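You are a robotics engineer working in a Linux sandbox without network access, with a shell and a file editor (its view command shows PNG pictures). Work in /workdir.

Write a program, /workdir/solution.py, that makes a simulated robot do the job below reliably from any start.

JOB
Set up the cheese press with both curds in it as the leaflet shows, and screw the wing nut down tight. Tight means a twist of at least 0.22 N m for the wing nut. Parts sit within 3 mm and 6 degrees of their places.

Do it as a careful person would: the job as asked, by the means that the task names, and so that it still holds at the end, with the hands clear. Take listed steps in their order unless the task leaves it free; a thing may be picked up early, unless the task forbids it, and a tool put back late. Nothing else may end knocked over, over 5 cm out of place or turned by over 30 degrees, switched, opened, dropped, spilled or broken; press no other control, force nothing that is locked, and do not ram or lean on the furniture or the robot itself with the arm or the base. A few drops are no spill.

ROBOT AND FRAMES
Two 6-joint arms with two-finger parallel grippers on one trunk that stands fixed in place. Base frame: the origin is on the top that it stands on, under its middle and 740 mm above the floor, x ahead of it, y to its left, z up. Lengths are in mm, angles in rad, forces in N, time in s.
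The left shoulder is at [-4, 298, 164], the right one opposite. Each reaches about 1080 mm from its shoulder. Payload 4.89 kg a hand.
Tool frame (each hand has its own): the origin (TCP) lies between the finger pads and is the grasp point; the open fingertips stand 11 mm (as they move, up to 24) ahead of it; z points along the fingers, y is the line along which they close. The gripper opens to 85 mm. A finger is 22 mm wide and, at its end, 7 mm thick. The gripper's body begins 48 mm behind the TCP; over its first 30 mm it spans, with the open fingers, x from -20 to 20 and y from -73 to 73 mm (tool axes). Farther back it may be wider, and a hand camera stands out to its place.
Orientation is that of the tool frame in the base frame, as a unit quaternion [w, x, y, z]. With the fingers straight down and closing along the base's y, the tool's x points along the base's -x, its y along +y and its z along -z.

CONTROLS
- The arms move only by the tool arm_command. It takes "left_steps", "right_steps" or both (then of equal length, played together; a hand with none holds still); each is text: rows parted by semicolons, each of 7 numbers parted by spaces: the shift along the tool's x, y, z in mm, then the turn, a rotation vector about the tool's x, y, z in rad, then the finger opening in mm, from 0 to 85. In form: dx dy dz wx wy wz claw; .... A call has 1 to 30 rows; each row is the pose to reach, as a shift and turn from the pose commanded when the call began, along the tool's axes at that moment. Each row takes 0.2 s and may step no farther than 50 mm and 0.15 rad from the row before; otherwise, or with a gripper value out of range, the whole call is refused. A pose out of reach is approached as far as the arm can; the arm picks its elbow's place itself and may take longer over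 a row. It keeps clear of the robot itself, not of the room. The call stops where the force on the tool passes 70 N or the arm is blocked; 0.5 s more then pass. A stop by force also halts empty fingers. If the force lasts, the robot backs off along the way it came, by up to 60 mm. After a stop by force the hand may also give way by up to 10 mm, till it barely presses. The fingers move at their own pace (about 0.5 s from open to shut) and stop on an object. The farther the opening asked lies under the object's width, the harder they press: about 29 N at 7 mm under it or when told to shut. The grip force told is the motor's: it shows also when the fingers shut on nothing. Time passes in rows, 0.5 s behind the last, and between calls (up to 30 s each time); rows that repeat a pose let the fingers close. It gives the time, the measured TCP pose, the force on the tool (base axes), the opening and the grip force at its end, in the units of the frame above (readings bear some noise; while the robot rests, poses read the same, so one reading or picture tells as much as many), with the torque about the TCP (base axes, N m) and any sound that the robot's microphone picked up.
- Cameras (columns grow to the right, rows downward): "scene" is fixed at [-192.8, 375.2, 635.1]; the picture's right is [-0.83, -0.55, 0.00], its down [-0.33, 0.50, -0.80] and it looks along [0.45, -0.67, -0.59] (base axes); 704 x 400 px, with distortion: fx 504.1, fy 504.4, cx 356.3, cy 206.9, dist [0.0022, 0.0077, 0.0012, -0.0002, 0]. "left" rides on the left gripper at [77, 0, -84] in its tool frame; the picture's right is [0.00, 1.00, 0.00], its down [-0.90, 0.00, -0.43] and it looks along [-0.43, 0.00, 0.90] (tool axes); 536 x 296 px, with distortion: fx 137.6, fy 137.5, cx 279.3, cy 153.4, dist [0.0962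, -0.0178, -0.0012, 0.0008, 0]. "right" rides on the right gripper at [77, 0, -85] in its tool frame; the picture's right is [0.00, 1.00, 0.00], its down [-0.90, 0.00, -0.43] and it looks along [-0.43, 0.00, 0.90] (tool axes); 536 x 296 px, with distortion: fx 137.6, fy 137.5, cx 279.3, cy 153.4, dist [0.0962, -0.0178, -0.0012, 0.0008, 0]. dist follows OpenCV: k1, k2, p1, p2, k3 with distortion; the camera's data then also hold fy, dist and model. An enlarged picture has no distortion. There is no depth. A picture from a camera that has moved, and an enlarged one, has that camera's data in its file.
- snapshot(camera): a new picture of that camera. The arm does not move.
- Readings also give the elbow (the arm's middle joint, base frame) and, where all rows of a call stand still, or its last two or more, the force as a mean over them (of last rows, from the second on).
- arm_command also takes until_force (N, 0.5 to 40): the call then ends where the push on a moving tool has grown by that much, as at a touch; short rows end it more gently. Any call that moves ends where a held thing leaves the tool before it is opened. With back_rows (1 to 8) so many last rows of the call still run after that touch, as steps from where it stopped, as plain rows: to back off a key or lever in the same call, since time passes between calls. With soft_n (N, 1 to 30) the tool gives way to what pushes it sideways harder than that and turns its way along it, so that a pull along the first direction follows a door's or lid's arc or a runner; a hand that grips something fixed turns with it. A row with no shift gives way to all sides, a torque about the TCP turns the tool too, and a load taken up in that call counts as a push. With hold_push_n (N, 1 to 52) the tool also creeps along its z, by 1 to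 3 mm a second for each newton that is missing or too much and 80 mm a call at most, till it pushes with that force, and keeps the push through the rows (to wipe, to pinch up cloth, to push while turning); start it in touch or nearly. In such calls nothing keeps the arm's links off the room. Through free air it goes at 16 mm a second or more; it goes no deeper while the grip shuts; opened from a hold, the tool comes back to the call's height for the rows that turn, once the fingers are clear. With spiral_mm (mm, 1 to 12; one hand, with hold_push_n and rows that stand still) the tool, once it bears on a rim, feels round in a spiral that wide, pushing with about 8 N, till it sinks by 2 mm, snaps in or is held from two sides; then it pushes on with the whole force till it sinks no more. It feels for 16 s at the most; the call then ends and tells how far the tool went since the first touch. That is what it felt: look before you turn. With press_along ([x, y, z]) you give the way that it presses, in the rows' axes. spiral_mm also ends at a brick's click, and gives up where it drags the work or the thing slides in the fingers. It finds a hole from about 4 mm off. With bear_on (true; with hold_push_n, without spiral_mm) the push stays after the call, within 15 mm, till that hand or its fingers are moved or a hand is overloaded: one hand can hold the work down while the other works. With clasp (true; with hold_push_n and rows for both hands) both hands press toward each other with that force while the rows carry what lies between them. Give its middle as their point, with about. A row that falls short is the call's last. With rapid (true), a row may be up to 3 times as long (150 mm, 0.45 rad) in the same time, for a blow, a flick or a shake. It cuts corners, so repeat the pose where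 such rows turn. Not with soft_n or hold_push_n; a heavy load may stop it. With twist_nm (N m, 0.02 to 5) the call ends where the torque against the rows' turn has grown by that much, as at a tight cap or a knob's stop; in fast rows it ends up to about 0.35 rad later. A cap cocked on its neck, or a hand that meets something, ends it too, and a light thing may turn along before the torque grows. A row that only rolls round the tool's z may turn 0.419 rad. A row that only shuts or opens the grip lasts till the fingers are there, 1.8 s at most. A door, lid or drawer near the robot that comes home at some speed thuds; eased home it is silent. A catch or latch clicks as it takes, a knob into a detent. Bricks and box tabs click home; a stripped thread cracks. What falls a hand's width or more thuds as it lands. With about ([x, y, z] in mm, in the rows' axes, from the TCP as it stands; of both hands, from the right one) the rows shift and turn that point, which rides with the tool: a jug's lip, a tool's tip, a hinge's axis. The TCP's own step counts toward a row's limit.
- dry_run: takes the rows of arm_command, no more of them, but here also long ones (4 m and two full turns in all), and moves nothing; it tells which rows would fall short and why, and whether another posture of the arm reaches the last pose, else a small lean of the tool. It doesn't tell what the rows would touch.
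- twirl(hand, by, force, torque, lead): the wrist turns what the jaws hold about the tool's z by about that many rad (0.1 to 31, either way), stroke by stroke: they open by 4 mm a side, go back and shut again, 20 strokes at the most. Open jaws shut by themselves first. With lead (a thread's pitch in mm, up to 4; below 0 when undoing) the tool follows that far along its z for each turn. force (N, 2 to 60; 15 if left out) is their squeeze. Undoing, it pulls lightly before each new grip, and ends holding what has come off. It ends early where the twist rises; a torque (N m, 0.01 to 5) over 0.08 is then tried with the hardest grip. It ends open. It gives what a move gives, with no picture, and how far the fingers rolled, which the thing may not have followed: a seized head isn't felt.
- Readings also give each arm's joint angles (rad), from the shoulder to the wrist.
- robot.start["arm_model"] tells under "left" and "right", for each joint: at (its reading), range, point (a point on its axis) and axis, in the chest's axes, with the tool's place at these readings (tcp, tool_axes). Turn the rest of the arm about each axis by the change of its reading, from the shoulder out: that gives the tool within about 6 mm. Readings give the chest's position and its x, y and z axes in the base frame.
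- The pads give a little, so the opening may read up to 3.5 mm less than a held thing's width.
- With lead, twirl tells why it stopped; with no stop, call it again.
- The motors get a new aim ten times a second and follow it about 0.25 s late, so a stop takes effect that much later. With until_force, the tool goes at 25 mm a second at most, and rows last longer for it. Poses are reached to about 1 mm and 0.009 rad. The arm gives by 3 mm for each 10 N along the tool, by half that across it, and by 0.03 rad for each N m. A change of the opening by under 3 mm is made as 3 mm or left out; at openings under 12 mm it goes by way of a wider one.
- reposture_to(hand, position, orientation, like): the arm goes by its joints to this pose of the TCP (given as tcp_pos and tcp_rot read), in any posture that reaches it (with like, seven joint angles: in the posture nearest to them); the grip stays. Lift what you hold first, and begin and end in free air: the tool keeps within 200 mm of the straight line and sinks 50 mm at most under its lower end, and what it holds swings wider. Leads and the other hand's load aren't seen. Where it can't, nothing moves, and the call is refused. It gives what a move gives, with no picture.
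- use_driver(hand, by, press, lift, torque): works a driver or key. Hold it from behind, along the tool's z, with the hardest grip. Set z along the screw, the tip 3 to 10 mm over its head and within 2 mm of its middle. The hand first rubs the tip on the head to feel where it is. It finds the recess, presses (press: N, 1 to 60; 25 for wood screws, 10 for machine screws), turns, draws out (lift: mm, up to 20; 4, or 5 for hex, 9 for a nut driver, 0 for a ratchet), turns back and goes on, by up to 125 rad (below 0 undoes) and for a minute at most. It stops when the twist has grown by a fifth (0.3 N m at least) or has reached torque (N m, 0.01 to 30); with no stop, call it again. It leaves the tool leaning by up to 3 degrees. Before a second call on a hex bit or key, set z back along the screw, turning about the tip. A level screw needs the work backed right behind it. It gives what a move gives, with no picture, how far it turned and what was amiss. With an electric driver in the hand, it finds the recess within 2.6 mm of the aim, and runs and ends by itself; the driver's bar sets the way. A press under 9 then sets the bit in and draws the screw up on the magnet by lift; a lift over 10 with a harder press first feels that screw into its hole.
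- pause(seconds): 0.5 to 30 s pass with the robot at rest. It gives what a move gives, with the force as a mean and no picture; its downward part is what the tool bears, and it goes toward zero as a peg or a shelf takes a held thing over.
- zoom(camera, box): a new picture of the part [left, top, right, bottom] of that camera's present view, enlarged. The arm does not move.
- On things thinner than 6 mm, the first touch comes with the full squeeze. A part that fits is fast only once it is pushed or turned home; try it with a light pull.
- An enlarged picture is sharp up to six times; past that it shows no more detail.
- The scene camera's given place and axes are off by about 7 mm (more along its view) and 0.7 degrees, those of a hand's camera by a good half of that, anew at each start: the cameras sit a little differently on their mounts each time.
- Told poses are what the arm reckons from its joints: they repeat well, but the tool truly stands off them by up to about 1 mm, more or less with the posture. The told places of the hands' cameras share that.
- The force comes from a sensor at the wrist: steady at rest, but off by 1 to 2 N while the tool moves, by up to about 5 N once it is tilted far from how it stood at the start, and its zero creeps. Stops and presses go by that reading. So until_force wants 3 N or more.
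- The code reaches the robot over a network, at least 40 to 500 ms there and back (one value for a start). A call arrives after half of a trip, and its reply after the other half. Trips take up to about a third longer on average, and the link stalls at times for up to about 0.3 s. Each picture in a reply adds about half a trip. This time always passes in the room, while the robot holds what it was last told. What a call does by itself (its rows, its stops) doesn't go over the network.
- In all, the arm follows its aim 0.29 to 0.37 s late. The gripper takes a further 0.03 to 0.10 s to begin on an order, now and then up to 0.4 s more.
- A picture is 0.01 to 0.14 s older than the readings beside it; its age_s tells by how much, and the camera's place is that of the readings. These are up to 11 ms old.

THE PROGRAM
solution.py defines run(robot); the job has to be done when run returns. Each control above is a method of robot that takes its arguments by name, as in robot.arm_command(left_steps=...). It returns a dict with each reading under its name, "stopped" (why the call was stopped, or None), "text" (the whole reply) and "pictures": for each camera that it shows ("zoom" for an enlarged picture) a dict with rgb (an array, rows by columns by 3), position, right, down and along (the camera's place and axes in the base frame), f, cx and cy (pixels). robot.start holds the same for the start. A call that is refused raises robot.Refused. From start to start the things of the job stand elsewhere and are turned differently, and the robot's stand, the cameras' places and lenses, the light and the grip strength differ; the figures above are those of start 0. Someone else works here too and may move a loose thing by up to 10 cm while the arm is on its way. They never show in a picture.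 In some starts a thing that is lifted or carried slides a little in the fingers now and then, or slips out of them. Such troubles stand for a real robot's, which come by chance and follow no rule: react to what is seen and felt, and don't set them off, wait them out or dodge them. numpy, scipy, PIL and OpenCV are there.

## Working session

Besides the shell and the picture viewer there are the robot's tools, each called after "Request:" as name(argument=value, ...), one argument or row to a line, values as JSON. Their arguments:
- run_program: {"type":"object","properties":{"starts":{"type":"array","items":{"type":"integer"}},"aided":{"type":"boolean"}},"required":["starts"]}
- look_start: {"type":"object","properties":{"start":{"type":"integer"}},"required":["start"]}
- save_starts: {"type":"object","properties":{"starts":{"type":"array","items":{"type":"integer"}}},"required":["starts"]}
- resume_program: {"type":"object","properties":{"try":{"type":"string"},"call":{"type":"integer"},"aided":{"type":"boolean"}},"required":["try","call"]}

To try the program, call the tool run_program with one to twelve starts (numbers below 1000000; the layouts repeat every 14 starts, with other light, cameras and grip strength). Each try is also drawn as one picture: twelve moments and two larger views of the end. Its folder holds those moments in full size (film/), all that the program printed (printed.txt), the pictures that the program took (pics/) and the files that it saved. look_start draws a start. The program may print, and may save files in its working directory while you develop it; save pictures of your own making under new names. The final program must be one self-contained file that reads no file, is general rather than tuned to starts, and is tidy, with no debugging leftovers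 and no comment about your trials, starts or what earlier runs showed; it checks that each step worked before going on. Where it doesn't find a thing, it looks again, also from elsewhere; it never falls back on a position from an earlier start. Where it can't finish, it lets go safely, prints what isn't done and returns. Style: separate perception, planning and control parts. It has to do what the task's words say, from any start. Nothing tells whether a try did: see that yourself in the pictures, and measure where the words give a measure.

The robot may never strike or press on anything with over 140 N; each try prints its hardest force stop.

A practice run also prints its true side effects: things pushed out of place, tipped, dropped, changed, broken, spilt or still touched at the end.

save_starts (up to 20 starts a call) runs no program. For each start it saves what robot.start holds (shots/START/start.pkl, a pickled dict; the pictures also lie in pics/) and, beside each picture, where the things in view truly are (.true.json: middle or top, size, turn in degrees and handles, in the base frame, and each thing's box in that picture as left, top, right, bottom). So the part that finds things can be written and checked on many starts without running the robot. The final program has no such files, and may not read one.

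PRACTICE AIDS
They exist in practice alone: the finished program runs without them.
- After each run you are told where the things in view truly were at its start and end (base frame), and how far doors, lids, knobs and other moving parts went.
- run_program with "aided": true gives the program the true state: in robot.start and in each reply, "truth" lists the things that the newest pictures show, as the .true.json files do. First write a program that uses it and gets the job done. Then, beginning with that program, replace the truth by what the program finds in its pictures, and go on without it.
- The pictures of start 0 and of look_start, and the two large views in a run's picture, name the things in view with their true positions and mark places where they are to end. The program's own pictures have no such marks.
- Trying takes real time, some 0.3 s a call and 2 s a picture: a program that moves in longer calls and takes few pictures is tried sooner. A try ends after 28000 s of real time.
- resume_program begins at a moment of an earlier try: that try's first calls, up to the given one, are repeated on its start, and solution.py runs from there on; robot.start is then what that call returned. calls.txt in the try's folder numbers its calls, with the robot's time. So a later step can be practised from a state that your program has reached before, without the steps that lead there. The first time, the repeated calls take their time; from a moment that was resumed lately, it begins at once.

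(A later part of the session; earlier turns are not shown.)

```bash
cd /workdir; cat src/s1a_fit.py src/s2a_arm.py
```

```text
# ======================================================================================
# PERCEPTION
# ======================================================================================

def camera_pose(picture):
    """The camera's pose as the robot tells it."""
    u, _, v = np.linalg.svd(np.array([picture[key] for key in ("right", "down", "along")]).T)
    pose = shift(*picture["position"])
    pose[:3, :3] = u @ v
    return pose


@dataclass
class Mount:
    """How the camera truly sits, relative to its told pose."""
    error: np.ndarray = field(default_factory=lambda: np.eye(4))


class View:
    """A picture without distortion, with what is known to stand in its way: (solid, pose) pairs."""

    def __init__(self, picture, mount, screens=(), links=None):
        self.rgb, self.told, self.mount = picture["rgb"], camera_pose(picture), mount
        self.focal, self.centre = picture["f"], np.array([picture["cx"], picture["cy"]]) - 0.5
        self.screens, self.links = list(screens), links
        smooth = cv2.GaussianBlur(self.rgb.astype(np.float32), (0, 0), 0.9)
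        channels = smooth @ np.array([[0.4, 0.4, 0.4], [1, -1, 0], [0.35, 0.35, -0.7]], np.float32).T
        level = cv2.GaussianBlur(channels[..., 0], (0, 0), 5)[..., None] + 30
        self.slopes = [cv2.Sobel(channels, -1, dx, 1 - dx) / (8 * level) for dx in (1, 0)]
        self.grain = float(np.percentile(np.hypot(*map(length, self.slopes)), 35))

    @property
    def camera(self):
        return self.told @ self.mount.error

    @property
    def eye(self):
        return self.camera[:3, 3]

    def project(self, points):
        local = apply(inverse(self.camera), points)
        return local[..., :2] / np.maximum(local[..., 2:], 1) * self.focal + self.centre

    def rays(self, pixels):
        flat = (np.asarray(pixels, float) - self.centre) / self.focal
        return np.concatenate([flat, np.ones_like(flat[..., :1])], axis=-1) @ self.camera[:3, :3].T

    def ground(self, pixels, z=0.0):
        """Where the pixels' rays meet the level z."""
        rays = self.rays(pixels)
        return self.eye + rays * (z - self.eye[2]) / np.minimum(rays[..., 2:], -0.05)

    def frames(self, points):
        pixels = self.project(points)
        return ((pixels > 2) & (pixels < np.array(self.rgb.shape[1::-1]) - 3)).all(axis=-1)

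    def sees(self, points, screens=()):
        return self.frames(points) & ~hidden(points, self.eye, [*self.screens, *screens])

    def edges(self, pixels, normals, reach):
        """Offsets (px) and weights of the clearest edges that cross each normal."""
        steps = np.arange(-reach, reach + 0.1, 0.5)
        grid = (pixels[:, None] + steps[:, None] * normals[:, None]).astype(np.float32)
        dx, dy = (cv2.remap(slope, grid[..., 0], grid[..., 1], cv2.INTER_CUBIC) for slope in self.slopes)
        nx, ny = normals.T[..., None, None]
        across, along = length(dx * nx + dy * ny), length(dy * nx - dx * ny)
        before, middle, after = across[:, :-2], across[:, 1:-1], across[:, 2:]
        clear = np.maximum(middle - 1.5 * along[:, 1:-1] - self.grain, 0)
        weight = np.where((middle > before) & (middle >= after), clear / (clear + 0.006 + self.grain), 0)
        offset = steps[1:-1] + 0.25 * (after - before) / np.maximum(2 * middle - before - after, 1e-9)
        best = np.argsort(-weight, axis=1)[:, :8]
        return np.take_along_axis(offset, best, 1).clip(-reach, reach), np.take_along_axis(weight, best, 1)


def hidden(points, eye, screens, grow=1.0):
    """Which points lie behind one of the (solid, pose) pairs."""
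    result = np.zeros(len(points), bool)
    for solid, pose in screens:
        back = inverse(pose)
        result |= solid.hides(apply(back, points), apply(back, eye), grow)
    return result


class Trace:
    """A shape's outline in a view and the edges found near it, measured in mm across the line of sight."""

    def __init__(self, shape, pose, view, screens, reach):
        points, tangents = shape.outline(apply(inverse(pose), view.eye))
        points, tangents = apply(pose, points), tangents @ pose[:3, :3].T
        seen = view.sees(points, screens)
        self.points, tangents = points[seen], tangents[seen]
        if not seen.any():
            return
        camera = view.camera
        pixels = view.project(self.points)
        normals = unit(view.project(self.points + 0.1 * tangents) - pixels) @ np.array([[0, 1], [-1, 0]])
        self.pixel = apply(inverse(camera), self.points)[:, 2] / view.focal
        recede = -(normals * (pixels - view.centre)).sum(axis=1) / view.focal
        self.gradient = np.c_[normals, recede] @ camera[:3, :3].T
        offsets, self.weights = view.edges(pixels, normals, int(np.clip(reach / self.pixel.min(), 5, 90)))
        self.offsets = offsets * self.pixel[:, None]

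    def jacobian(self, frame):
        """How the outline moves with shifts along the frame's axes and turns about them."""
        return np.hstack([self.gradient @ frame[:3, :3],
                          np.cross(self.points - frame[:3, 3], self.gradient) @ frame[:3, :3]])


class Evidence:
    """Several traces as one problem, linear in the unknowns."""

    def __init__(self, traces, jacobians):
        self.jacobian = np.vstack(jacobians)
        self.offsets, self.weights = (np.vstack([getattr(t, key) for t in traces]) for key in ("offsets", "weights"))
        self.sigma = np.hypot(0.9 * np.concatenate([t.pixel for t in traces]), 0.15)

    def agreement(self, change, widen=1.0):
        misses = self.offsets - (self.jacobian @ change)[:, None]
        return self.weights * np.exp(-0.5 * (misses / (widen * self.sigma[:, None])) ** 2)

    def search(self, slack):
        """The best change within the slack, by a swarm that draws together."""
        random = np.random.default_rng(0)
        rows = np.arange(len(self.sigma))
        scatter = length(self.jacobian * slack)
        bins = np.linspace(-4, 4, 241)
        swarm = random.normal(size=(2500, len(slack))) * 1.2
        for spread in (0.3, 0.2, 0.13, 0.08, 0.05, 0.03, 0.02):
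            width = np.hypot(self.sigma, 0.7 * spread * scatter)
            span = scatter + self.sigma
            misses = self.offsets[:, None] - (bins * span[:, None])[..., None]
            table = (self.weights[:, None] * np.exp(-0.5 * (misses / width[:, None, None]) ** 2)).max(axis=2)
            cells = np.rint(((swarm * slack) @ self.jacobian.T / span + 4) * 30).astype(int).clip(0, 240)
            score = table[rows, cells].mean(axis=1) - 0.004 * (swarm ** 2).sum(axis=1)
            best = swarm[np.argsort(-score)[:30]]
            swarm = np.vstack([best, np.repeat(best, 25, axis=0) + random.normal(size=(750, len(slack))) * spread])
        return best[0] * slack

    def settle(self, slack, done):
        """The change that brings the outline onto its nearest edges; done is the change made so far."""
        change = np.zeros(len(slack))
        scaled = self.jacobian * slack
        for widen in (2.0, 1.6, 1.3, 1.0, 1.0):
            agreement = self.agreement(change, widen)
            nearest = agreement.argmax(axis=1)[:, None]
            weight = np.take_along_axis(agreement, nearest, 1)[:, 0] / self.sigma ** 2 / 3
            target = np.take_along_axis(self.offsets, nearest, 1)[:, 0]
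            change = slack * np.linalg.solve(scaled.T * weight @ scaled + np.eye(len(slack)),
                                             scaled.T * weight @ target - done / np.maximum(slack, 1e-9))
        return change


def nudged(pose, frame, change):
    return frame @ shift(*change[:3]) @ turn(change[3:]) @ inverse(frame) @ pose


def fit(shape, pose, views, slack, frame=None, screens=()):
    """Fit a shape's outline to the views, starting at pose.

    slack tells how far it may shift along and turn about the axes of frame (by default the base's
    axes at the part's middle). Returns the pose and the share of the outline that lies on edges.
    """
    slack, done = np.array(slack, float), np.zeros(6)
    if frame is None:
        frame = shift(*apply(pose, Z * shape.height / 2))
    wide = 3 * (length(slack[:3]) + length(slack[3:]) * shape.radius / 2)
    for reach in (wide, 2.0, 1.0, 1.0):
        traces = [t for t in (Trace(shape, pose, view, screens, reach) for view in views) if len(t.points)]
        if sum(len(t.points) for t in traces) < 20:
            return pose, 0.0
        evidence = Evidence(traces, [t.jacobian(frame) for t in traces])
        change = evidence.search(slack) if reach is wide else evidence.settle(slack, done)
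        pose, done = nudged(pose, frame, change), done + change
    return pose, float(evidence.agreement(change, 1.3).max(axis=1).mean())


def calibrate(mount, sightings):
    """Correct the camera's mount so that parts fit in all their views at once.

    sightings are (part, its views, its slack). The parts' poses are corrected too. Returns the fit's quality.
    """
    slack = np.concatenate([[3, 3, 3, 0.006, 0.006, 0.006], *(own for _, _, own in sightings)])
    done = np.zeros(len(slack))
    for round_ in range(6):
        traces, jacobians = [], []
        for k, (part, views, _) in enumerate(sightings, 1):
            for view in views:
                seen = part.pose
                if round_ < 2:
                    loose = np.array([4, 4, 2, 0, 0, 0.02 * bool(part.shape.period)]) / (1 + 2 * round_)
                    seen, quality = fit(part.shape, seen, [view], loose)
                    if quality < 0.35:
                        continue
                trace = Trace(part.shape, seen, view, (), 1.5)
                if len(trace.points) < 20:
                    continue
                jacobian = np.zeros((len(trace.points), len(slack)))
                jacobian[:, :6] = -trace.jacobian(view.camera)
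                jacobian[:, 6 * k:6 * k + 6] = trace.jacobian(shift(*part.pose[:3, 3]))
                if round_ < 2:
                    moved = trace.points - apply(part.pose @ inverse(seen), trace.points)
                    trace.offsets = np.tile((moved * trace.gradient).sum(axis=1)[:, None], trace.offsets.shape[1])
                    trace.pixel = trace.pixel + 3.0 / (1 + 4 * round_)
                traces.append(trace)
                jacobians.append(jacobian)
        if not traces:
            return 0.0
        evidence = Evidence(traces, jacobians)
        change = evidence.settle(slack, done)
        done += change
        mount.error = mount.error @ shift(*change[:3]) @ turn(change[3:6])
        for k, (part, _, _) in enumerate(sightings, 1):
            part.pose = nudged(part.pose, shift(*part.pose[:3, 3]), change[6 * k:6 * k + 6])
    return float(evidence.agreement(change, 1.3).max(axis=1).mean())


# ======================================================================================
# PLANNING
# ======================================================================================

# The mast between the arms, as capsules: two end points and a radius.
MAST = np.array([(0, 0, 0, 0, 0, 60, 52), (-70, 0, 108, 66, 0, 108, 28), (5, 0, 105, -170, 0, 890, 22)], float)


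def capsule_distance(points, capsules):
    """How far each point lies outside the nearest capsule."""
    start, axis = capsules[:, :3], capsules[:, 3:6] - capsules[:, :3]
    offset = points[:, None] - start
    share = np.clip((offset * axis).sum(axis=-1) / (axis * axis).sum(axis=-1), 0, 1)
    return (length(offset - share[..., None] * axis) - capsules[:, 6]).min(axis=1)


def beads(capsules, spacing=25.0):
    """Centres and radii of balls that fill the capsules."""
    centres = [np.linspace(c[:3], c[3:6], int(length(c[3:6] - c[:3]) / spacing) + 2) for c in capsules]
    return np.vstack(centres), np.concatenate([np.full(len(p), c[6]) for p, c in zip(centres, capsules)])


class Arm:
    """Kinematics of one arm with the elbow up and the wrist reaching outward."""

    def __init__(self, start, hand):
        chain = start["arm_model"][hand]
        joints = np.array(chain["point"])[[0, 1, 3, 4, 5, 6]]
        self.limits = np.array(chain["range"])[[0, 1, 3, 4, 5, 6]]
        self.mirror = np.diag([1.0, 1.0 if hand == "right" else -1.0, 1.0, 1.0])
        self.foot = joints[0] + start["chest position"]
        across = np.array(chain["axis"][1])
        reach = [length(np.cross(b - a, across)) for a, b in zip(joints[1:3], joints[2:4])]
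        self.upper, self.fore = reach
        self.side = abs((joints[4] - joints[0]) @ across)
        self.knuckle = abs((joints[5] - joints[4]) @ chain["axis"][5])
        self.hand = abs((chain["tcp"] - joints[4]) @ chain["axis"][6])

    def frames(self, joints):
        """Poses of the shoulder, the elbow, the two wrist joints and the tool."""
        swing, lift, bend, pitch, roll, twist = joints
        shoulder = turn(Z * swing)
        elbow = shoulder @ turn(Y * lift) @ shift(z=self.upper)
        wrist = elbow @ turn(Y * bend) @ shift(z=self.fore) @ turn(-Y * pitch)
        centre = wrist @ shift(self.knuckle, self.side)
        tool = centre @ turn(X * (PI / 2 - roll)) @ turn(Y * PI) @ turn(Z * twist) @ shift(z=self.hand)
        return [shift(*self.foot) @ self.mirror @ frame @ self.mirror
                for frame in (shoulder, elbow, wrist, centre, tool)]

    def tool(self, joints):
        return self.frames(joints)[-1]

    def solve(self, tool):
        """The joint angles for a tool pose, or None where it isn't reached with some room to spare."""
        tool = self.mirror @ shift(*-self.foot) @ tool @ self.mirror
        centre = tool[:3, 3] - self.hand * tool[:3, 2]
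        if length(centre[:2]) < self.side + 20:
            return None
        swing = np.arctan2(centre[1], centre[0]) - np.arcsin(self.side / length(centre[:2]))
        tool = turn(-Z * swing) @ tool
        approach = tool[:3, 2]
        dip = np.arctan2(-approach[0], -approach[2])
        roll = np.arccos(np.clip(approach[1], -1, 1))
        twist = yaw_of(inverse(turn(Y * dip) @ turn(X * (PI / 2 - roll)) @ turn(Y * PI)) @ tool)
        wrist = tool[:3, 3] - self.hand * approach - self.knuckle * turn(Y * dip)[:3, 0]
        cosine = (wrist[0] ** 2 + wrist[2] ** 2 - self.upper ** 2 - self.fore ** 2) / (2 * self.upper * self.fore)
        if abs(cosine) > 0.97:
            return None
        bend = np.arccos(cosine)
        lift = np.arctan2(wrist[0], wrist[2]) - np.arctan2(self.fore * np.sin(bend), self.upper + self.fore * cosine)
        joints = np.array([swing, lift, bend, lift + bend - dip, roll, twist])
        inside = (joints > self.limits[:, 0] + 0.04) & (joints < self.limits[:, 1] - 0.04)
        return joints if inside.all() and 0.35 < roll < PI - 0.35 else None

    def sweep(self, start, goal):
        """Poses from start to goal: a straight line if it is short, else by the joints. None if out of reach."""
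        first, last = self.solve(start), self.solve(goal)
        if first is None or last is None:
            return None
        count = int(max(length((goal - start)[:3, 3]) / 25, abs(last - first).max() / 0.15)) + 1
        if count <= 7 and length(rotation_of(inverse(start) @ goal)) < 0.5:
            return [between(start, goal, k / count) for k in range(1, count + 1)]
        return [self.tool(first + (last - first) * k / count) for k in range(1, count)] + [goal]

    def capsules(self, joints):
        """The links: the first four up to the elbow, the last three the wrist."""
        shoulder, elbow, wrist, centre, tool = self.frames(joints)
        inward = Y * self.mirror[1, 1]

        def link(frame, start, other, end, radius):
            return [*apply(frame, start), *apply(other, end), radius]

        return np.array([link(shoulder, -150 * Z, shoulder, 20 * Z, 62),
                         link(shoulder, 38 * inward, shoulder, 158 * inward, 60),
                         link(shoulder, 138 * inward, elbow, 138 * inward, 50),
                         link(elbow, 27 * inward, elbow, 147 * inward, 55),
                         link(elbow, 7 * inward, wrist, 7 * inward, 38),
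                         link(wrist, -13 * inward, wrist, 127 * inward, 40),
                         link(wrist, self.side * inward - 10 * X, centre, 10 * X, 40),
                         link(tool, -(self.hand + 20) * Z, tool, -165 * Z, 40)])
```

```bash
cd /workdir; cat src/s2b_plan.py src/s3_control.py
```

```text
CAMERA = shift(77, 0, -84.5) @ turn(-Y * np.arcsin(0.43)) @ turn(Z * PI / 2)   # roughly, in the tool frame
HAND_SKIN = gripper(OPEN)[1].surface(25.0)
LOW = 45.0   # up to this height the pictures overstate what lies about


class Space:
    """Tells how much room the right arm has among a set of things."""

    def __init__(self, arm, fixtures, solid_points, low_points):
        self.arm, self.fixtures, self.solid, self.low = arm, fixtures, solid_points, low_points
        self.tall = solid_points[solid_points[:, 2] > 70][::3]

    def spare(self, tool, opening, load=None):
        """The room beyond the least that is allowed: all but the last entry have to be above zero.

        load is a held part, with its pose in the tool frame. The last entry is for low clutter.
        """
        joints = self.arm.solve(tool)
        if joints is None:
            return np.full(8, -100.0)
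        back, (tips, body, _) = inverse(tool), gripper(round(opening))

        def gap(solid, points, frame=back):
            local = apply(frame, points)
            low, high = solid.bounds
            local = local[((local > low - 30) & (local < high + 30)).all(axis=1)]
            return min(solid.distance(local).min(initial=30), 30)

        links, skin = self.arm.capsules(joints), apply(tool, HAND_SKIN)
        centres, radii = beads(links[4:])
        wrist = radii >= 40
        own = min(capsule_distance(skin, links[:3]).min(),
                  (capsule_distance(centres[wrist], links[:3]) - radii[wrist]).min())
        every, every_radii = beads(links[2:], 40)
        fixed = min(capsule_distance(skin, self.fixtures).min(),
                    (capsule_distance(every, self.fixtures) - every_radii).min())
        reach = min(capsule_distance(self.tall, links[4:]).min(initial=99), (centres[:, 2] - radii).min() - LOW)
        floor = min(apply(tool, tips.corners)[:, 2].min() + 1.5 * length(tool[:2, 2]) - 0.7, skin[:, 2].min() - 8)
        carried, low = 30.0, min(gap(tips, self.low), gap(body, self.low))
        if load:
            pose, cloud = tool @ load.pose, apply(tool, load.cloud[::7])
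            carried = min(gap(load.shape.solid, self.solid, inverse(pose)), cloud[:, 2].min(),
                          capsule_distance(cloud, np.vstack([links[:3], self.fixtures])).min())
            low = min(low, gap(load.shape.solid, self.low, inverse(pose)))
        return np.array([gap(tips, self.solid) - 0.8, gap(body, self.solid) - 4.5, floor, reach - 12,
                         own - 33, fixed - 15, carried, low])

    def discomfort(self, tools, opening):
        """A cost for standing at all these poses; infinite where one of them isn't allowed."""
        cost = 0.0
        for tool in tools:
            spare = self.spare(tool, opening)
            if spare[:-1].min() < 0:
                return np.inf
            cost = max(cost, np.exp(-spare / 10).clip(0, 3).sum() + 0.03 * self.arm.solve(tool)[5] ** 2)
        return cost

    def route(self, start, goal, opening, load=None):
        """Legs from start to goal, each a list of poses, no higher than they need to be; None if there is no way."""
        ends = [(tool, self.spare(tool, opening, load)) for tool in (start, goal)]
        if ends[1][1][:-1].min() < -3.5:
            return None

        def roomy(tool):
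            need = [[15, 15, 15, 10, 0, 10, 15, 15], *(spare - 1 + 0.15 * flat_gap(end, tool) for end, spare in ends)]
            return (self.spare(tool, opening, load) >= np.min(need, axis=0)).all()

        def raised(tool, height):
            return shift(z=max(height - tool[2, 3], 0)) @ tool

        def rise(a, b):
            count = int(length(a[:3, 3] - b[:3, 3]) / 25) + 1
            return [between(a, b, k / count) for k in range(1, count + 1)]

        def outward(tool, height):
            position = self.arm.foot * [1, 1, 0] + unit((tool[:3, 3] - self.arm.foot) * [1, 1, 0]) * 400
            return shift(*(position + Z * height - tool[:3, 3])) @ tool

        lowest = min(start[2, 3], goal[2, 3])
        heights = np.arange(lowest, max(lowest + 1, 430), 30)
        for detour, height in itertools.product((False, True), heights):
            a, b = raised(start, height), raised(goal, height)
            if detour:
                a, b = (outward(tool, tool[2, 3]) if length((tool[:3, 3] - self.arm.foot)[:2]) < 400
                        or length(tool[:2, 3]) < 250 else tool for tool in (a, b))
            legs = [self.arm.sweep(a, b), rise(start, a), rise(b, goal)]
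            if legs[0] and all(roomy(tool) for leg in legs for tool in leg):
                return [legs[1], legs[0], legs[2]]
        return None


@dataclass
class Hold:
    """A way to hold a part: the point between the pads, and how far the fingertips reach past it."""
    width: float
    opening: float
    point: tuple
    bite: float
    cost: float = 0.0

    def tool(self, tilt):
        """The tool's pose in the part's frame."""
        return tool_down(self.point, 0, tilt) @ shift(z=self.bite - finger_reach(self.width))


HOLDS = {
    PAN: [Hold(2, 16, (x, y, 13), 2.4, cost) for x, cost in ((30, 0), (-30, 1)) for y in (-41, 41)],
    MOULD: [Hold(65, OPEN, (0, 0, 52), 10)],
    CURD: [Hold(55, 76, (0, 0, 35), 5), Hold(55, 76, (0, 0, 24), 8, 6)],
    FOLLOWER: [Hold(22, 44, (0, 0, 34), 10)],
    BAR: [Hold(30, 52, (x, 0, 9), 6, cost) for x, cost in ((0, 0), (28, 1), (-28, 2))],
    SPRING: [Hold(19, 40, (0, 0, 18), 8), Hold(19, 40, (0, 0, 18), 3, 1), Hold(19, 40, (0, 0, 15), 0, 2)],
    WASHER: [Hold(28, 46, (0, 0, 2), 3.5), Hold(28, 46, (0, 0, 2), 1.1, 1)],
    NUT: [Hold(18, 36, (0, 0, 6), 4), Hold(18, 36, (0, 0, 9), 2, 1)],
}
TILTS = (0.0, 0.25, -0.25, 0.45, -0.45, 0.65, -0.65, 0.8, -0.8, -0.95)
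STANDOFF = 45.0


@dataclass(eq=False)
class Seat:
    """Where a part belongs on the press. The heights are those of its underside."""
    shape: Shape
    offset: float   # along the board, from the rod
    level: float    # when it is home
    entry: float    # where it first meets what guides it

    def home(self, press):
        return press @ shift(self.offset, 0, self.level)


@dataclass
class Grasp:
    hold: Hold
    part: np.ndarray   # the part's pose, in the guise that tool refers to
    tool: np.ndarray   # the tool's pose in the part's frame
    cost: float


def backed(tool, distance):
    return tool @ shift(z=-distance)


def way_to_take(space, part, hold, tilt):
    """The roomiest grasp with that hold and tilt, or None."""
    grip = hold.tool(tilt)
    own = apply(inverse(grip), part.shape.cloud)
    if min(solid.distance(own).min() for solid in gripper(round(hold.opening))) < 0.5:
        return None
    best = Grasp(hold, part.pose, grip, np.inf)
    for pose in part.shape.guises(part.pose):
        tool = pose @ grip
        if abs(tool[2, 1]) < 0.25 and tool[2, 2] < -0.5:
            cost = space.discomfort([tool, backed(tool, STANDOFF)], hold.opening)
            cost += hold.cost + 2 * abs(tilt) + 2 * (1 + tool[2, 2]) + 3 * abs(tool[2, 1])
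            if cost < best.cost:
                best = Grasp(hold, pose, grip, cost)
    return best if np.isfinite(best.cost) else None


def release_pose(shape, target, grip, rim, opening):
    """Where the tool lets go: with the part at the target, or higher if the fingers would meet a rim."""
    tool = target @ grip
    tips = apply(tool, gripper(round(opening))[0].corners)[:, 2].min()
    return shift(z=max(rim + 1.5 - tips, 0) if shape is CURD else 0) @ tool


def way_to_set(space, shape, target, entry, hold, grip):
    """The cost and the guise of the target in which the hand has most room all the way down."""
    best, opening = (np.inf, None), min(hold.opening, hold.width + 12)
    for pose in shape.guises(target):
        if pose[2, 2] > 0:
            tool, top = release_pose(shape, pose, grip, entry, hold.width), shift(z=entry + 10 - pose[2, 3]) @ pose @ grip
            cost = space.discomfort([tool, between(tool, top, 0.5), top, shift(z=30) @ tool], opening)
            if cost < best[0]:
                best = cost, pose
    return best


def choose_grasp(around, at_seat, part, seat, press):
    """The best grasp for a loose part, and whether it also serves to seat the part."""
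    direct, indirect = [], []
    for tilt, hold in itertools.product(TILTS, HOLDS[part.shape]):
        if any(cost < hold.cost + 2 * abs(tilt) + 1 for cost, _ in direct):
            continue
        grasp = way_to_take(around, part, hold, tilt)
        if grasp:
            indirect.append((grasp.cost, grasp))
            if not tilt or part.shape not in (PAN, NUT):
                cost, _ = way_to_set(at_seat, part.shape, seat.home(press), seat.entry, hold, grasp.tool)
                if np.isfinite(cost):
                    direct.append((grasp.cost + cost / 2, grasp))
    if not indirect:
        return None, False
    return min(direct or indirect, key=lambda way: way[0])[1], bool(direct)


def vantages(space, tool, opening, load, target, screens, through=False):
    """Two poses near tool and turned like it that together show best where the target is.

    With through, the second one is tool itself.
    """
    level = turn(Z * yaw_of(tool))[:3, :3]
    offsets = [level @ step for step in itertools.product((0, -70, -35, 35, 70), (0, -75, 75), (0, 35, 70))]
    poses, knowledge = [], []
    for offset in offsets:
        pose = shift(*offset) @ tool
        if offset.any() and space.spare(pose, opening, load)[:-1].min() < 3:
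            continue
        camera = pose @ CAMERA
        points = apply(target.pose, target.shape.outline(apply(inverse(target.pose), camera[:3, 3]))[0])
        local = apply(inverse(camera), points)
        own = [(gripper(round(opening))[2], pose)] + ([(load.shape.solid, pose @ load.pose)] if load else [])
        seen = (abs(local[:, :2]) < [1.3, 0.85] * local[:, 2:]).all(axis=1)
        seen &= ~hidden(points, camera[:3, 3], [*own, *screens], 2.0)
        ray = target.middle - camera[:3, 3]
        poses.append(pose)
        knowledge.append(seen.mean() ** 2 * (np.eye(3) - np.outer(unit(ray), unit(ray))) * (200 / length(ray)) ** 2)

    def doubt(pair):
        a, b = pair
        spread = np.diag(np.linalg.inv(knowledge[a] + knowledge[b] + 0.01 * np.eye(3))) @ [1, 1, 0.4]
        return np.log(spread) + (flat_gap(poses[a], poses[b]) + 1.5 * length((poses[b] - tool)[:3, 3])) / 600

    pairs = itertools.product(range(len(poses)), range(1 if through else len(poses)))
    return [poses[k] for k in min(pairs, key=doubt)]


def free_spot(space, part, hold, grip, press):
    """An upright pose on the bare table for a part, where the hand can set it down and take it well."""
    taken = cKDTree(np.vstack([space.solid, space.low])[:, :2])
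    spots = [np.array([x, y, 0.0]) for x in range(120, 500, 20) for y in range(-480, 200, 20)]
    spots = [spot for spot in spots if length((spot - space.arm.foot)[:2]) > 270 and length(spot) > 190]
    room = taken.query(np.array(spots)[:, :2])[0].clip(0, part.shape.radius + 50)
    detour = np.array([length(spot - part.pose[:3, 3]) + length(spot - press[:3, 3]) for spot in spots])
    for k in np.argsort(detour / 40 - room)[:60]:
        for yaw in np.arange(0, part.shape.period or 0.1, PI / 6):
            pose = placed(spots[k], yaw)
            if taken.query(apply(pose, part.shape.cloud)[:, :2])[0].min() > 12:
                _, pose = way_to_set(space, part.shape, pose, 0.0, hold, grip)
                if pose is not None and any(way_to_take(space, Part(part.shape, pose), h, 0.0)
                                            for h in HOLDS[part.shape] if not h.cost):
                    return pose
    return None


# ======================================================================================
# CONTROL
# ======================================================================================

class Trouble(Exception):
    """A step did not go as it should; it may be tried again."""


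class Slipped(Trouble):
    """The held part left the fingers."""


def separation(pose, other):
    """How far two poses are apart, a turn counted at 150 mm from its axis."""
    return np.hypot(length((pose - other)[:3, 3]), 150 * length(rotation_of(inverse(pose) @ other)))


def nearest_on(path, pose):
    """The stretch of the path that passes nearest to the pose, and the nearest pose on it."""
    candidates = []
    for a, b in zip(path, path[1:]):
        row, reached = (np.r_[step[:3, 3], 150 * rotation_of(step)] for step in (inverse(a) @ b, inverse(a) @ pose))
        candidates.append(between(a, b, np.clip(row @ reached / (row @ row + 1e-9), 0, 1)))
    return min(enumerate(candidates), key=lambda candidate: separation(candidate[1], pose))


def paced(start, leg, step):
    """Poses along the leg, at most step mm apart, that begin and end gently."""
    path = [start, *leg]
    sizes = [max(length(b[:3, 3] - a[:3, 3]) / step, length(rotation_of(inverse(a) @ b)) / 0.13, 1e-6)
             for a, b in zip(path, path[1:])]
    marks = np.r_[0, np.cumsum(sizes)]
    if marks[-1] < 0.005:
        return []
    strides = np.r_[0.5, np.ones(int(np.ceil(marks[-1])) - 1), 0.5] if step > 5 else np.ones(int(np.ceil(marks[-1])))
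    poses = []
    for mark in np.cumsum(strides) / strides.sum() * marks[-1]:
        k = min(np.searchsorted(marks, mark), len(sizes))
        poses.append(between(path[k - 1], path[k], (mark - marks[k - 1]) / sizes[k - 1]))
    return poses


class Hand:
    """One of the robot's hands. Rows count from its commanded pose, so it keeps track of that as aim."""

    def __init__(self, robot, side):
        self.robot, self.side = robot, side
        self.lens = robot.start["pictures"][side]
        self.note(robot.start)
        self.aim, self.agreed = self.pose, 20
        self.opening = min(self.width, OPEN)
        self.holding = False
        self.camera = inverse(self.pose) @ camera_pose(self.lens)

    def note(self, reply):
        def reading(name):
            return np.array(reply[f"{self.side}_{name}"], float)

        w, x, y, z = reading("tcp_rot")
        self.pose = shift(*reading("tcp_pos")) @ turn(Rotation.from_quat([x, y, z, w]).as_rotvec())
        self.joints = reading("joint angles")[[0, 1, 3, 4, 5, 6]]
        self.width, self.squeeze = float(reading("grip_width")), float(reading("grip_force"))
        self.force, self.torque = reading("force"), reading("wrist_torque")

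    def rows(self, poses):
        steps = [inverse(self.aim) @ pose for pose in poses]
        text = ";".join(" ".join(f"{v:.5f}" for v in (*s[:3, 3], *rotation_of(s), self.opening)) for s in steps)
        return {f"{self.side}_steps": text}

    def can_reach(self, poses):
        return "would fall short" not in self.robot.dry_run(**self.rows(poses))["text"]

    def play(self, poses, **options):
        """Run through the poses, a row each. Returns why the robot stopped early, or None."""
        while poses:
            swept = np.cumsum([length(rotation_of(inverse(a) @ b)) for a, b in zip([self.aim, *poses], poses)])
            count = int(np.clip((swept < 3.0).sum(), 1, 30))
            start, rows, poses = self.aim, poses[:count], poses[count:]
            reply = self.robot.arm_command(**self.rows(rows), **options)
            self.note(reply)
            stop = reply["stopped"]
            row, self.aim = nearest_on([start, *rows], self.pose) if stop else (count, rows[-1])
            if "now the measured" in (stop or "") or separation(self.aim, self.pose) > 6:
                self.aim, self.agreed, stop = self.pose, 1, stop or "the arm fell short"
            if self.holding and self.width < self.holding - 2:
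                self.holding = False
                raise Slipped("the part slipped out of the fingers")
            if stop and "left the tool" in stop:   # a light grip sets this off too; a picture will tell
                rest = [*rows[row:], *poses]
                poses = [*paced(self.aim, rest[:1], 20.0), *rest[1:]]
            elif stop:
                return stop
        return None

    def move(self, *legs, step=40.0):
        """Move through free air along the legs and come to rest."""
        poses = []
        for leg in legs:
            poses += paced(poses[-1] if poses else self.aim, leg, step)
        if not poses:
            return
        stop = self.play([*poses, poses[-1], poses[-1]])
        if stop:
            raise Trouble(f"the arm did not get through ({stop})")
        self.agreed += 1
        position = self.aim[:3, 3] + (self.pose - self.aim)[:3, 3] * max(1 / self.agreed, 0.2)
        self.aim = between(self.aim, self.pose, 1 / self.agreed)
        self.aim[:3, 3] = position

    def feel(self, goal, speed, force=4.0):
        """Go toward the goal at that speed (mm/s) until something is touched. True if it was."""
        return bool(self.play([*paced(self.aim, [goal], speed * 0.2), goal], until_force=force))

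    def set_fingers(self, opening):
        self.opening = float(np.clip(opening, 0, OPEN))
        self.play([self.aim, self.aim])

    def grip(self, width):
        """Close on a thing of that width. True if it is held."""
        self.set_fingers(width - 8)
        if width - 3.6 < self.width < width + 2.5 and self.width > self.opening + 0.8 and self.squeeze > 8:
            self.holding = self.width
        return bool(self.holding)

    def cradle(self, width):
        """Close on a soft thing just enough to carry it, well short of a dent. True if that was done."""
        for _ in range(4):
            self.set_fingers(width - 5.3)
            if self.width < width - 4.2:
                self.holding = self.width
                break
            self.set_fingers(width + 2)
        return bool(self.holding)

    def release(self, opening):
        self.holding = False
        self.set_fingers(opening)

    def rest(self, seconds=0.5):
        self.note(self.robot.pause(seconds=seconds))

    def picture(self, points=None):
        """An enlarged picture that shows these points; without them, all that lies clear of the fingers."""
        height, width = self.lens["rgb"].shape[:2]
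        centre = np.array([self.lens["cx"], self.lens["cy"]])
        if points is None:
            box = [centre[0] - 0.27 * width, 0, centre[0] + 0.27 * width, 0.54 * height]
        else:
            local = apply(inverse(self.pose @ self.camera), points)
            flat = (local[:, :2] / np.maximum(local[:, 2:], 10)).clip(-1.8, 1.8)
            square = (flat ** 2).sum(axis=1, keepdims=True).clip(0, 3.5)
            k1, k2 = self.lens["dist"][:2]
            pixels = centre + self.lens["f"] * flat * (1 + k1 * square + k2 * square ** 2)
            low, high = pixels.min(axis=0), pixels.max(axis=0)
            size = np.array([width, height])
            half = size / 2 * np.clip(((high - low + 12) / size).max(), 1 / 6, 1)
            middle = np.clip((low + high) / 2, half, size - half)
            box = [*(middle - half), *(middle + half)]
        picture = self.robot.zoom(camera=self.side, box=[int(round(v)) for v in box])["pictures"]["zoom"]
        self.pose = camera_pose(picture) @ inverse(self.camera)
        return picture
```

```bash
cd /workdir; cat src/s4_job.py; cat solution.py; cat dev/drv.py dev/mk.py dev/t9.py dev/viz.py
```

```text
# ======================================================================================
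# THE JOB
# ======================================================================================

PAN_TOP = BOARD_TOP + PAN_FLOOR
CURD_TOP = PAN_TOP + MOULD_FLOOR + CURD.height
BAR_TOP = CURD_TOP + FOLLOWER_SHOULDER + BAR.height
SIDES = (SEAT_OFFSET, -SEAT_OFFSET)
LEAFLET = [
    Seat(PAN, 0, BOARD_TOP, ROD_TOP),
    *(Seat(MOULD, side, PAN_TOP, BOARD_TOP + 10) for side in SIDES),
    *(Seat(CURD, side, PAN_TOP + MOULD_FLOOR, PAN_TOP + MOULD.height) for side in SIDES),
    *(Seat(FOLLOWER, side, CURD_TOP, PAN_TOP + MOULD.height) for side in SIDES),
    Seat(BAR, 0, BAR_TOP - BAR.height, ROD_TOP),
    Seat(SPRING, 0, BAR_TOP, ROD_TOP),
    Seat(WASHER, 0, BAR_TOP + SPRING.height, ROD_TOP),
    Seat(NUT, 0, BAR_TOP + SPRING.height + WASHER.height, ROD_TOP),
]
OVERHEAD = 380.0   # the hand clears all that stands on the table at this height
# Where the hand looks from: distance and bearing from the arm's foot, and its heading.
SURVEY = [(330, -60, -150), (330, -25, -120), (480, -15, -90), (580, -10, -30), (640, 0, -80), (660, 18, -20),
          (720, 42, 0), (620, 50, 0), (560, 68, 0), (480, 48, -30), (330, 70, -20), (330, 40, -50),
          (330, 10, -80), (480, 15, -30)]

# How it looks at the rod's tip: heading from the outward direction, tilt, and a shift along the tool's x.
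CLOSE_LOOKS = [(-140, 0, 0), (-90, 0.4, 0), (-90, -0.5, 0), (0, 0, -70), (60, 0, 0), (90, -0.4, -40)]


class Missing(Trouble):
    """A part is not where it was seen before."""

    def __init__(self, part):
        super().__init__(f"the {part.shape.name} is not where it was")
        self.part = part


class Workshop:
    """The robot at the table, with what it knows about the things on it."""

    def __init__(self, robot):
        self.robot = robot
        self.hand, self.arm, self.mount = Hand(robot, "right"), Arm(robot.start, "right"), Mount()
        self.fixtures, self.clutter = MAST, np.zeros((0, 3))
        self.press, self.loose, self.built = None, [], {}
        self.load = None   # the held part, with its pose in the tool frame

    # ---- getting about and looking ----

    @property
    def parts(self):
        return [self.press, *self.built.values(), *self.loose] if self.press else []

    def space(self, *without):
        low = self.clutter[:, 2] < LOW
        clouds = [part.cloud for part in self.parts if part not in without]
        return Space(self.arm, self.fixtures, np.vstack([self.clutter[~low], *clouds]), self.clutter[low])

    def screens(self, target):
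        return [part.screen for part in self.parts if part is not target and flat_gap(part.pose, target.pose) < 200
                and not (target.shape is ROD_END and part is self.press)]

    def travel(self, goal):
        legs = self.space().route(self.hand.aim, goal, max(self.hand.opening, self.hand.width), self.load)
        if legs is None:
            raise Trouble("there is no free way for the arm")
        self.hand.move(*legs)

    def look(self, part=None, margin=8.0):
        points = None
        if part:
            low, high = part.shape.solid.bounds
            points = apply(part.pose, list(itertools.product(*zip(low - margin, high + margin))))
        picture = self.hand.picture(points)
        screens = [(gripper(round(self.hand.width))[2], self.hand.pose)]
        if self.load:
            screens.append((self.load.shape.solid, self.hand.pose @ self.load.pose))
        return View(picture, self.mount, screens)

    def clear_the_view(self):
        """Raise both hands and turn the left arm out of the way."""
        hand, arm = Hand(self.robot, "left"), Arm(self.robot.start, "left")
        for each in (self.hand, hand):
            each.move([shift(z=max(OVERHEAD - each.aim[2, 3], 0)) @ each.aim])
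        hand.move(arm.sweep(hand.aim, tool_down([380, 650, OVERHEAD + 40], 0.5)))
        self.fixtures = np.vstack([MAST, arm.capsules(hand.joints)])

    def survey(self):
        views = []
        for distance, bearing, heading in SURVEY:
            position = apply(placed(self.arm.foot * [1, 1, 0], np.radians(bearing)), [distance, 0, OVERHEAD])
            self.hand.move(self.arm.sweep(self.hand.aim, tool_down(position, np.radians(heading))))
            views.append(self.look())
        return views

    @property
    def rod_end(self):
        return Part(ROD_END, self.press.pose @ shift(z=ROD_TOP))

    def calibrate_camera(self, views):
        """Look at the rod's tip from all round, and find from that and the survey how the camera sits."""
        tip, close = self.rod_end, []
        outward = np.arctan2(*(tip.middle - self.arm.foot)[1::-1])
        for heading, tilt, aside in CLOSE_LOOKS:
            tool = tool_down(tip.pose[:3, 3], outward + np.radians(heading), tilt) @ shift(aside, 0, -60)
            if np.isfinite(self.space().discomfort([tool], self.hand.opening)):
                self.travel(tool)
                close.append(self.look(tip, 15))
        quality = calibrate(self.mount, [(self.press, views, [5, 5, 0.4, 0, 0, 0.05]), (tip, close, [5, 5, 0.4, 0, 0, 0])])
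        log("mount", self.mount.error[:3, 3], rotation_of(self.mount.error) * 1000, quality, len(close), tip.pose[:3, 3], self.press.pose[:3, 3])

    def refit(self, part, views, reach, tilt=0.0):
        """Fit a part to the views, letting it be off by about reach mm."""
        turnable = min(reach / part.shape.radius, 0.2) if part.shape.period else 0
        pose, quality = fit(part.shape, part.pose, views, [reach, reach, 1.5, tilt, tilt, turnable],
                            screens=self.screens(part))
        log("refit", part.shape.name, len(views), (pose - part.pose)[:3, 3], np.degrees(wrapped(yaw_of(pose) - yaw_of(part.pose))), np.degrees(lean_of(pose)), quality, show=(views, part.shape, pose, self.screens(part)))
        if quality < 0.3:
            raise Missing(part)
        part.pose = pose

    def inspect(self, part, tool, through=False, tilt=0.0):
        """Measure a part from two places near the tool pose."""
        views, opening = [], max(self.hand.opening, self.hand.width)
        for pose in vantages(self.space(), tool, opening, self.load, part, self.screens(part), through):
            self.travel(pose)
            views.append(self.look(part))
        self.refit(part, views, 2.5, tilt)

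    def check_load(self):
        """Measure how the held part lies between the fingers."""
        load, self.load = self.load, None
        view = self.look(Part(load.shape, self.hand.pose @ load.pose))
        self.load, tool = load, self.hand.pose
        frame = tool @ shift(z=finger_reach(self.hand.width) - 6)
        sag = 0.03 if load.shape is PAN else 0.006
        shape = CURD.squeezed(self.hand.width) if load.shape is CURD else load.shape
        pose, quality = fit(shape, tool @ load.pose, [view], [1.0, 0.5, 1.0, sag, 0.03, 0.006], frame)
        change = inverse(tool @ load.pose) @ pose
        log("load", load.shape.name, (inverse(tool) @ pose - load.pose)[:3, 3], np.degrees(rotation_of(change)), quality, show=([view], shape, pose, []))
        load.pose = inverse(tool) @ pose

    # ---- taking and setting down ----

    def take(self, part, seat):
        """Pick a loose part up. Returns the hold and whether the part can be seated with it."""
        grasp, direct = choose_grasp(self.space(part), self.space(part), part, seat, self.press.pose)
        if grasp is None:
            raise Trouble(f"the hand can't get at the {part.shape.name}")
        log("grasp", grasp.hold, np.degrees(lean_of(grasp.tool)), grasp.cost, direct)
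        part.pose = grasp.part
        self.hand.opening = grasp.hold.opening
        leaning = 0.05 if min(lean_of(part.pose), PI - lean_of(part.pose)) > 0.03 else 0
        self.inspect(part, backed(part.pose @ grasp.tool, STANDOFF), True, leaning)
        tool = part.pose @ grasp.tool
        self.hand.move([backed(tool, STANDOFF - 10)], step=15.0)
        if self.hand.feel(tool, 20) and separation(self.hand.pose, tool) > 2.5:
            self.hand.move([backed(tool, STANDOFF)])
            raise Missing(part)
        if not (self.hand.cradle if part.shape is CURD else self.hand.grip)(grasp.hold.width):
            self.hand.release(grasp.hold.opening)
            self.hand.move([backed(tool, STANDOFF)])
            raise Missing(part)
        self.load = Part(part.shape, inverse(self.hand.pose) @ part.pose)
        self.loose.remove(part)
        self.hand.move([shift(z=16) @ tool], step=8.0)
        self.check_load()
        return grasp.hold, direct

    def let_go(self, hold):
        """Open the fingers and draw back. Returns the part as it was left."""
        part = Part(self.load.shape, self.hand.pose @ self.load.pose)
        self.load = None
        self.hand.release(min(hold.opening, hold.width + 12))
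        self.hand.move([shift(z=30) @ self.hand.aim], step=10.0)
        return part

    def set_aside(self, hold):
        """Stand the held part on the table, to take it again in a better way."""
        grip = inverse(self.load.pose)
        spot = free_spot(self.space(), Part(self.load.shape, self.hand.pose @ self.load.pose), hold, grip, self.press.pose)
        if spot is None:
            raise Trouble(f"there is no room to set the {self.load.shape.name} down")
        self.travel(shift(z=12) @ spot @ grip)
        self.check_load()
        grip = inverse(self.load.pose)
        self.hand.move([shift(z=8) @ spot @ grip], step=15.0)
        self.hand.feel(shift(z=-3) @ spot @ grip, 6, 3)
        part = self.let_go(hold)
        part.pose = spot
        self.loose.append(part)
        return part

    # ---- seating ----

    def move_press(self, change):
        for part in (self.press, *self.built.values()):
            part.pose = change @ part.pose

    def sight(self, seat, tool):
        """Measure the seat from near the tool pose. Returns the part's home."""
        if seat.offset:
            shape = PAN if seat.shape is MOULD else MOULD
            guide = next(part for s, part in self.built.items() if s.shape is shape and s.offset in (0, seat.offset))
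            self.inspect(guide, tool)
            home = guide.pose @ shift(seat.offset if shape is PAN else 0, 0, PAN_FLOOR if shape is PAN else 0)
            rise = 0 if shape is PAN else seat.level - PAN_TOP
            return placed(home[:3, 3] + Z * rise, yaw_of(self.press.pose))
        tip = self.rod_end
        self.inspect(tip, tool)
        self.move_press(shift(*(tip.pose - self.rod_end.pose)[:2, 3]))
        if seat.shape.period and seat.shape is not NUT:
            board = Part(PRESS, self.press.pose)
            self.refit(self.press, [self.look(self.press)], 1.0)
            turned, self.press.pose = yaw_of(inverse(board.pose) @ self.press.pose), board.pose
            self.move_press(board.pose @ turn(Z * turned) @ inverse(board.pose))
        return seat.home(self.press.pose)

    def put(self, seat, hold):
        """Bring the held part home."""
        shape, rise = seat.shape, seat.entry - seat.level
        planned = seat.home(self.press.pose)
        _, target = way_to_set(self.space(), shape, planned, seat.entry, hold, inverse(self.load.pose))
        if target is None:
            raise Trouble(f"the hand has no room to seat the {shape.name}")
        guise = inverse(planned) @ target
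        target = self.sight(seat, shift(z=rise + 14) @ target @ inverse(self.load.pose)) @ guise
        self.travel(shift(z=rise + 12) @ target @ inverse(self.load.pose))
        self.check_load()
        grip = inverse(self.load.pose)
        home = release_pose(shape, target, grip, seat.entry + target[2, 3] - seat.level, hold.width)
        self.hand.move([shift(z=rise + 4) @ target @ grip], step=15.0)
        if shape is NUT:
            return self.screw(target, grip)
        touched = self.hand.feel(shift(z=rise - 7) @ target @ grip, 5)
        log("entry", touched, (self.hand.pose @ self.load.pose - target)[:3, 3], rise, self.hand.force)
        if not touched and rise > 25:
            touched = self.hand.feel(shift(z=12) @ home, 25)
            log("slide", touched, (self.hand.pose @ self.load.pose - target)[:3, 3], self.hand.force)
        if not touched:
            touched = self.hand.feel(shift(z=0 if shape in (CURD, FOLLOWER) else -3) @ home, 5, 3)
            log("home", touched, (self.hand.pose @ self.load.pose - target)[:3, 3], self.hand.force)
        if (self.hand.pose - home)[2, 3] > 4.5:
            raise Trouble(f"the {shape.name} did not go home")
        part = self.let_go(hold)
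        part.pose = target @ inverse(guise)
        self.built[seat] = part
        self.refit(part, [self.look(part)], 1.5, 0.02)

    def fit_part(self, seat):
        part = min((p for p in self.loose if p.shape is seat.shape), key=lambda p: flat_gap(p.pose, self.press.pose))
        hold, direct = self.take(part, seat)
        if not direct:
            hold, direct = self.take(self.set_aside(hold), seat)
        self.put(seat, hold)
import sys; sys.path.insert(0,'/workdir/dev')
from drv import *
def screw(self,target,grip):
    h=self.hand;robot=R[0]
    def st(tag): 
        n=[t for t in robot.last.get('truth') or [] if t['name'] in('wing nut','press base','washer','crossbar')]
        log(tag,'z',(h.pose@self.load.pose)[:3,3],'yaw',np.degrees(yaw_of(h.pose)),'F',h.force,'T',h.torque,h.width,h.squeeze,[(t['centre'][2],t['yaw']) for t in n],[l for l in robot.last['text'].split('\n') if not l.startswith(('left','right','chest','t:'))])
    t=h.feel(shift(z=-2)@target@grip,4,3);st('touch %s'%t)
    axis=placed(target[:3,3]);j=h.joints[5];log('twist',j)
    def turned(a,dz=0): return shift(z=dz)@axis@turn(-Z*a)@inverse(axis)@h.aim
    def spin(a,n,**k):
        start=h.aim;rows=[axis@turn(-Z*a*(i+1)/n)@inverse(axis)@start for i in range(n)]
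        r=robot.arm_command(**h.rows(rows+[rows[-1]]),**k);h.note(r);h.aim=rows[-1] if not r['stopped'] else nearest_on([start]+rows,h.pose)[1]
        if 'hold_push_n' in k: h.aim=shift(z=h.pose[2,3]-h.aim[2,3])@h.aim
        return r['stopped']
    for k in range(6):
        s=spin(PI,24,hold_push_n=3,twist_nm=.25);st('turned')
        h.release(60);st('open')
        if s: break
        spin(-PI,22);h.grip(18);st('regrip')
        self.look(Part(NUT,h.pose@self.load.pose),20)
Workshop.screw=screw
def run(robot):
    robot=R[0]=Rec(robot,verbose=False); robot.n=258
    w=restore(robot,'/workdir/runs/016_start9/state_9.pkl')
    w.fit_part(LEAFLET[-1])
"""dev driver: logging, overlays, aided perception, checkpoints"""
import sys; sys.path.insert(0,'/workdir/dev')
import sol, pickle, os, time, traceback
from viz import *
from rec import Rec
R=[None]
def fmt(a):
    if isinstance(a,(float,np.floating)): return '%.2f'%a
    return str(a)
def pic(v): return dict(rgb=v.rgb,position=v.told[:3,3],right=v.told[:3,0],down=v.told[:3,1],along=v.told[:3,2],f=v.focal,cx=v.centre[0]+.5,cy=v.centre[1]+.5)
def log(*a,show=None):
    print('[#%d]'%R[0].n,*map(fmt,a))
    if show:
        views,shape,pose,screens=show
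        name='v%03d_%s_%s'%(R[0].n,a[0],shape.name.split()[-1])
        pickle.dump((a[0],shape.name,pose,views[0].mount.error,[(pic(v),[p for _,p in v.screens],R[0].width) for v in views]),open(name+'.pkl','wb'))
        cv2.imwrite(name+'.jpg',np.hstack([cv2.resize(overlay(v,[(shape,pose)],screens),(1072,588)) for v in views[-3:]]))
sol.log=log
def all_truth(robot):
    return robot.things
def aided_survey(w,robot):
    seen=[]
    z=robot.zoom
    def zoom(**k):
        r=z(**k); seen.append(dict(r['pictures']['zoom'],truth=r.get('truth'))); return r
    robot.zoom=zoom
    V=w.survey(); del robot.zoom
    pickle.dump(dict(views=seen,start=robot.start,tools=[v.screens[0][1] for v in V]),open('survey.pkl','wb'))
    parts=[]
    for s,p,t in truth_parts(seen):
        if t['tilt']>45: p=placed([*t['centre'][:2],9.4],np.radians(t['yaw']+90))@turn(Y*PI/2)@shift(z=-15);p=fit(s,p,V,[2,2,1,0,0,.3])[0]
        elif t['tilt']>2: p=fit(s,p,V,[2,2,1,.1,.1,0])[0]
        parts.append(Part(s,p))
    w.press=[p for p in parts if p.shape is PRESS][0]; w.loose=[p for p in parts if p is not w.press]
    pts=[];done=set()
    for v in seen:
        for t in v['truth']:
            k=(t['name'],tuple(t['centre']))
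            if t['name'] in NAMES or k in done: continue
            done.add(k);a,b,c=np.array(t['size'])/2
            P=Solid([(-a,a,-b,b,-c,c)]).surface(10)
            P=apply(placed(t['centre'],np.radians(t['yaw'])),P)
            if 'leaflet' in t['name']:
                L=apply(inverse(placed(t['centre'],np.radians(t['yaw']))),P);L=L[L[:,2]==L[:,2].max()] if 0 else L
                g=np.stack(np.meshgrid(np.linspace(-a,a,43),np.linspace(-b,b,40)),-1).reshape(-1,2)
                P=apply(placed([*t['centre'][:2],0],np.radians(t['yaw'])),np.c_[g,np.zeros(len(g))])
                P[:,2]=np.clip((P[:,0]-P[:,0].min()+5)/135*265,0,265)
            pts.append(P)
    w.clutter=np.vstack(pts)
    w.calibrate_camera(V)
def save(w,robot,tag):
    st=dict(mount=w.mount.error,fixtures=w.fixtures,clutter=w.clutter,press=w.press.pose,loose=[(p.shape.name,p.pose) for p in w.loose],
        built=[(LEAFLET.index(s),p.pose) for s,p in w.built.items()],load=w.load and (w.load.shape.name,w.load.pose),camera=w.hand.camera,aim=w.hand.aim,opening=w.hand.opening,holding=w.hand.holding,start=robot.start,extra={k:v for k,v in w.__dict__.items() if k in('table',)})
    pickle.dump(st,open('state_%s.pkl'%tag,'wb')); log('checkpoint',tag,'t',robot.t)
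def restore(robot,f):
    st=pickle.load(open(f,'rb'));now=robot.start;robot.start=st['start']
    w=Workshop(robot)
    if 'right_tcp_pos' not in now: now=robot.pause(seconds=.5)
    w.hand.note(now);w.hand.aim=st['aim'];w.mount.error=st['mount'];w.fixtures=st['fixtures'];w.clutter=st['clutter'];w.press=Part(PRESS,st['press'])
    N=dict(NAMES);N[PEG_BLOCK.name]=PEG_BLOCK
    w.loose=[Part(N[n],p) for n,p in st['loose']];w.built={LEAFLET[k]:Part(LEAFLET[k].shape,p) for k,p in st['built']}
    w.load=st['load'] and Part(N[st['load'][0]],st['load'][1]);w.hand.opening=st['opening'];w.hand.holding=st['holding'];w.__dict__.update(st['extra'])
    return w
import sys,glob
src=''.join(open(f).read() for f in sorted(glob.glob('/workdir/src/s*.py')))
open('/workdir/dev/sol.py','w').write(src)
from drv import *
class Fake:
    def __init__(s,st): s.start=st
def offline(f):
    st=pickle.load(open(f,'rb'));r=Fake(st['start']);R[0]=r;r.n=0
    return restore(r,f)
if __name__=='__main__':
    w=offline('../runs/014_start9/state_5.pkl');seat=LEAFLET[6];hold=HOLDS[FOLLOWER][0]
    grip=hold.tool(-.45);sp=w.space()
    for tilt in (.45,-.45):
        grip=hold.tool(tilt)
        c,t=way_to_set(sp,FOLLOWER,seat.home(w.press.pose),seat.entry,hold,grip);print(c)
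        if t is not None:
            for dz in (0,13,27,30,35): T=shift(z=dz)@t@grip;print(dz,T[:3,3],apply(inverse(T),[366.3,-182,180]),sp.spare(T,34))
import sys; sys.path.insert(0,'/workdir/dev')
from sol import *
import pickle,glob,time
np.set_printoptions(precision=2,suppress=True,linewidth=170)
def overlay(view,items,screens=(),s=2):
    im=cv2.resize(np.ascontiguousarray(view.rgb[:,:,::-1]),None,fx=s,fy=s,interpolation=cv2.INTER_CUBIC)
    for shape,pose in items:
        P=apply(pose,shape.outline(apply(inverse(pose),view.eye))[0]);ok=view.sees(P,screens)
        for u,o in zip(view.project(P),ok):
            if abs(u).max()<3000: cv2.circle(im,(int(round((u[0]+.5)*s-.5)),int(round((u[1]+.5)*s-.5))),1,(255,0,255) if o else (255,128,0),-1)
    return im
def mont(name,ims,nc,W=1600):
    H=max(i.shape[0] for i in ims);w=max(i.shape[1] for i in ims);nr=-(-len(ims)//nc);M=np.zeros((nr*H,nc*w,3),np.uint8)
    for k,i in enumerate(ims): M[k//nc*H:k//nc*H+i.shape[0],k%nc*w:k%nc*w+i.shape[1]]=i
    if M.shape[1]>W: M=cv2.resize(M,None,fx=W/M.shape[1],fy=W/M.shape[1],interpolation=cv2.INTER_AREA)
    cv2.imwrite('/workdir/dev/'+name+'.png',M)
def ps(T): return '[%.2f %.2f %.2f] yaw %.2f lean %.2f'%(*T[:3,3],np.degrees(yaw_of(T)),np.degrees(lean_of(T)))
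NAMES={s.name:s for s in(PRESS,PAN,MOULD,CURD,FOLLOWER,BAR,SPRING,WASHER,NUT)}
def truth_parts(views):
    out={}
    for v in views:
        for t in v['truth'] or []:
            if t['name'] in NAMES:
                k=[k for k in out if k[0]==t['name'] and length(np.array(k[1])-t['centre'])<8]
                out[k[0] if k else (t['name'],tuple(t['centre']))]=t
    return [(NAMES[t['name']],placed([*t['centre'][:2],t['centre'][2]-t['size'][2]/2],np.radians(t['yaw'])),t) for t in out.values()]
```

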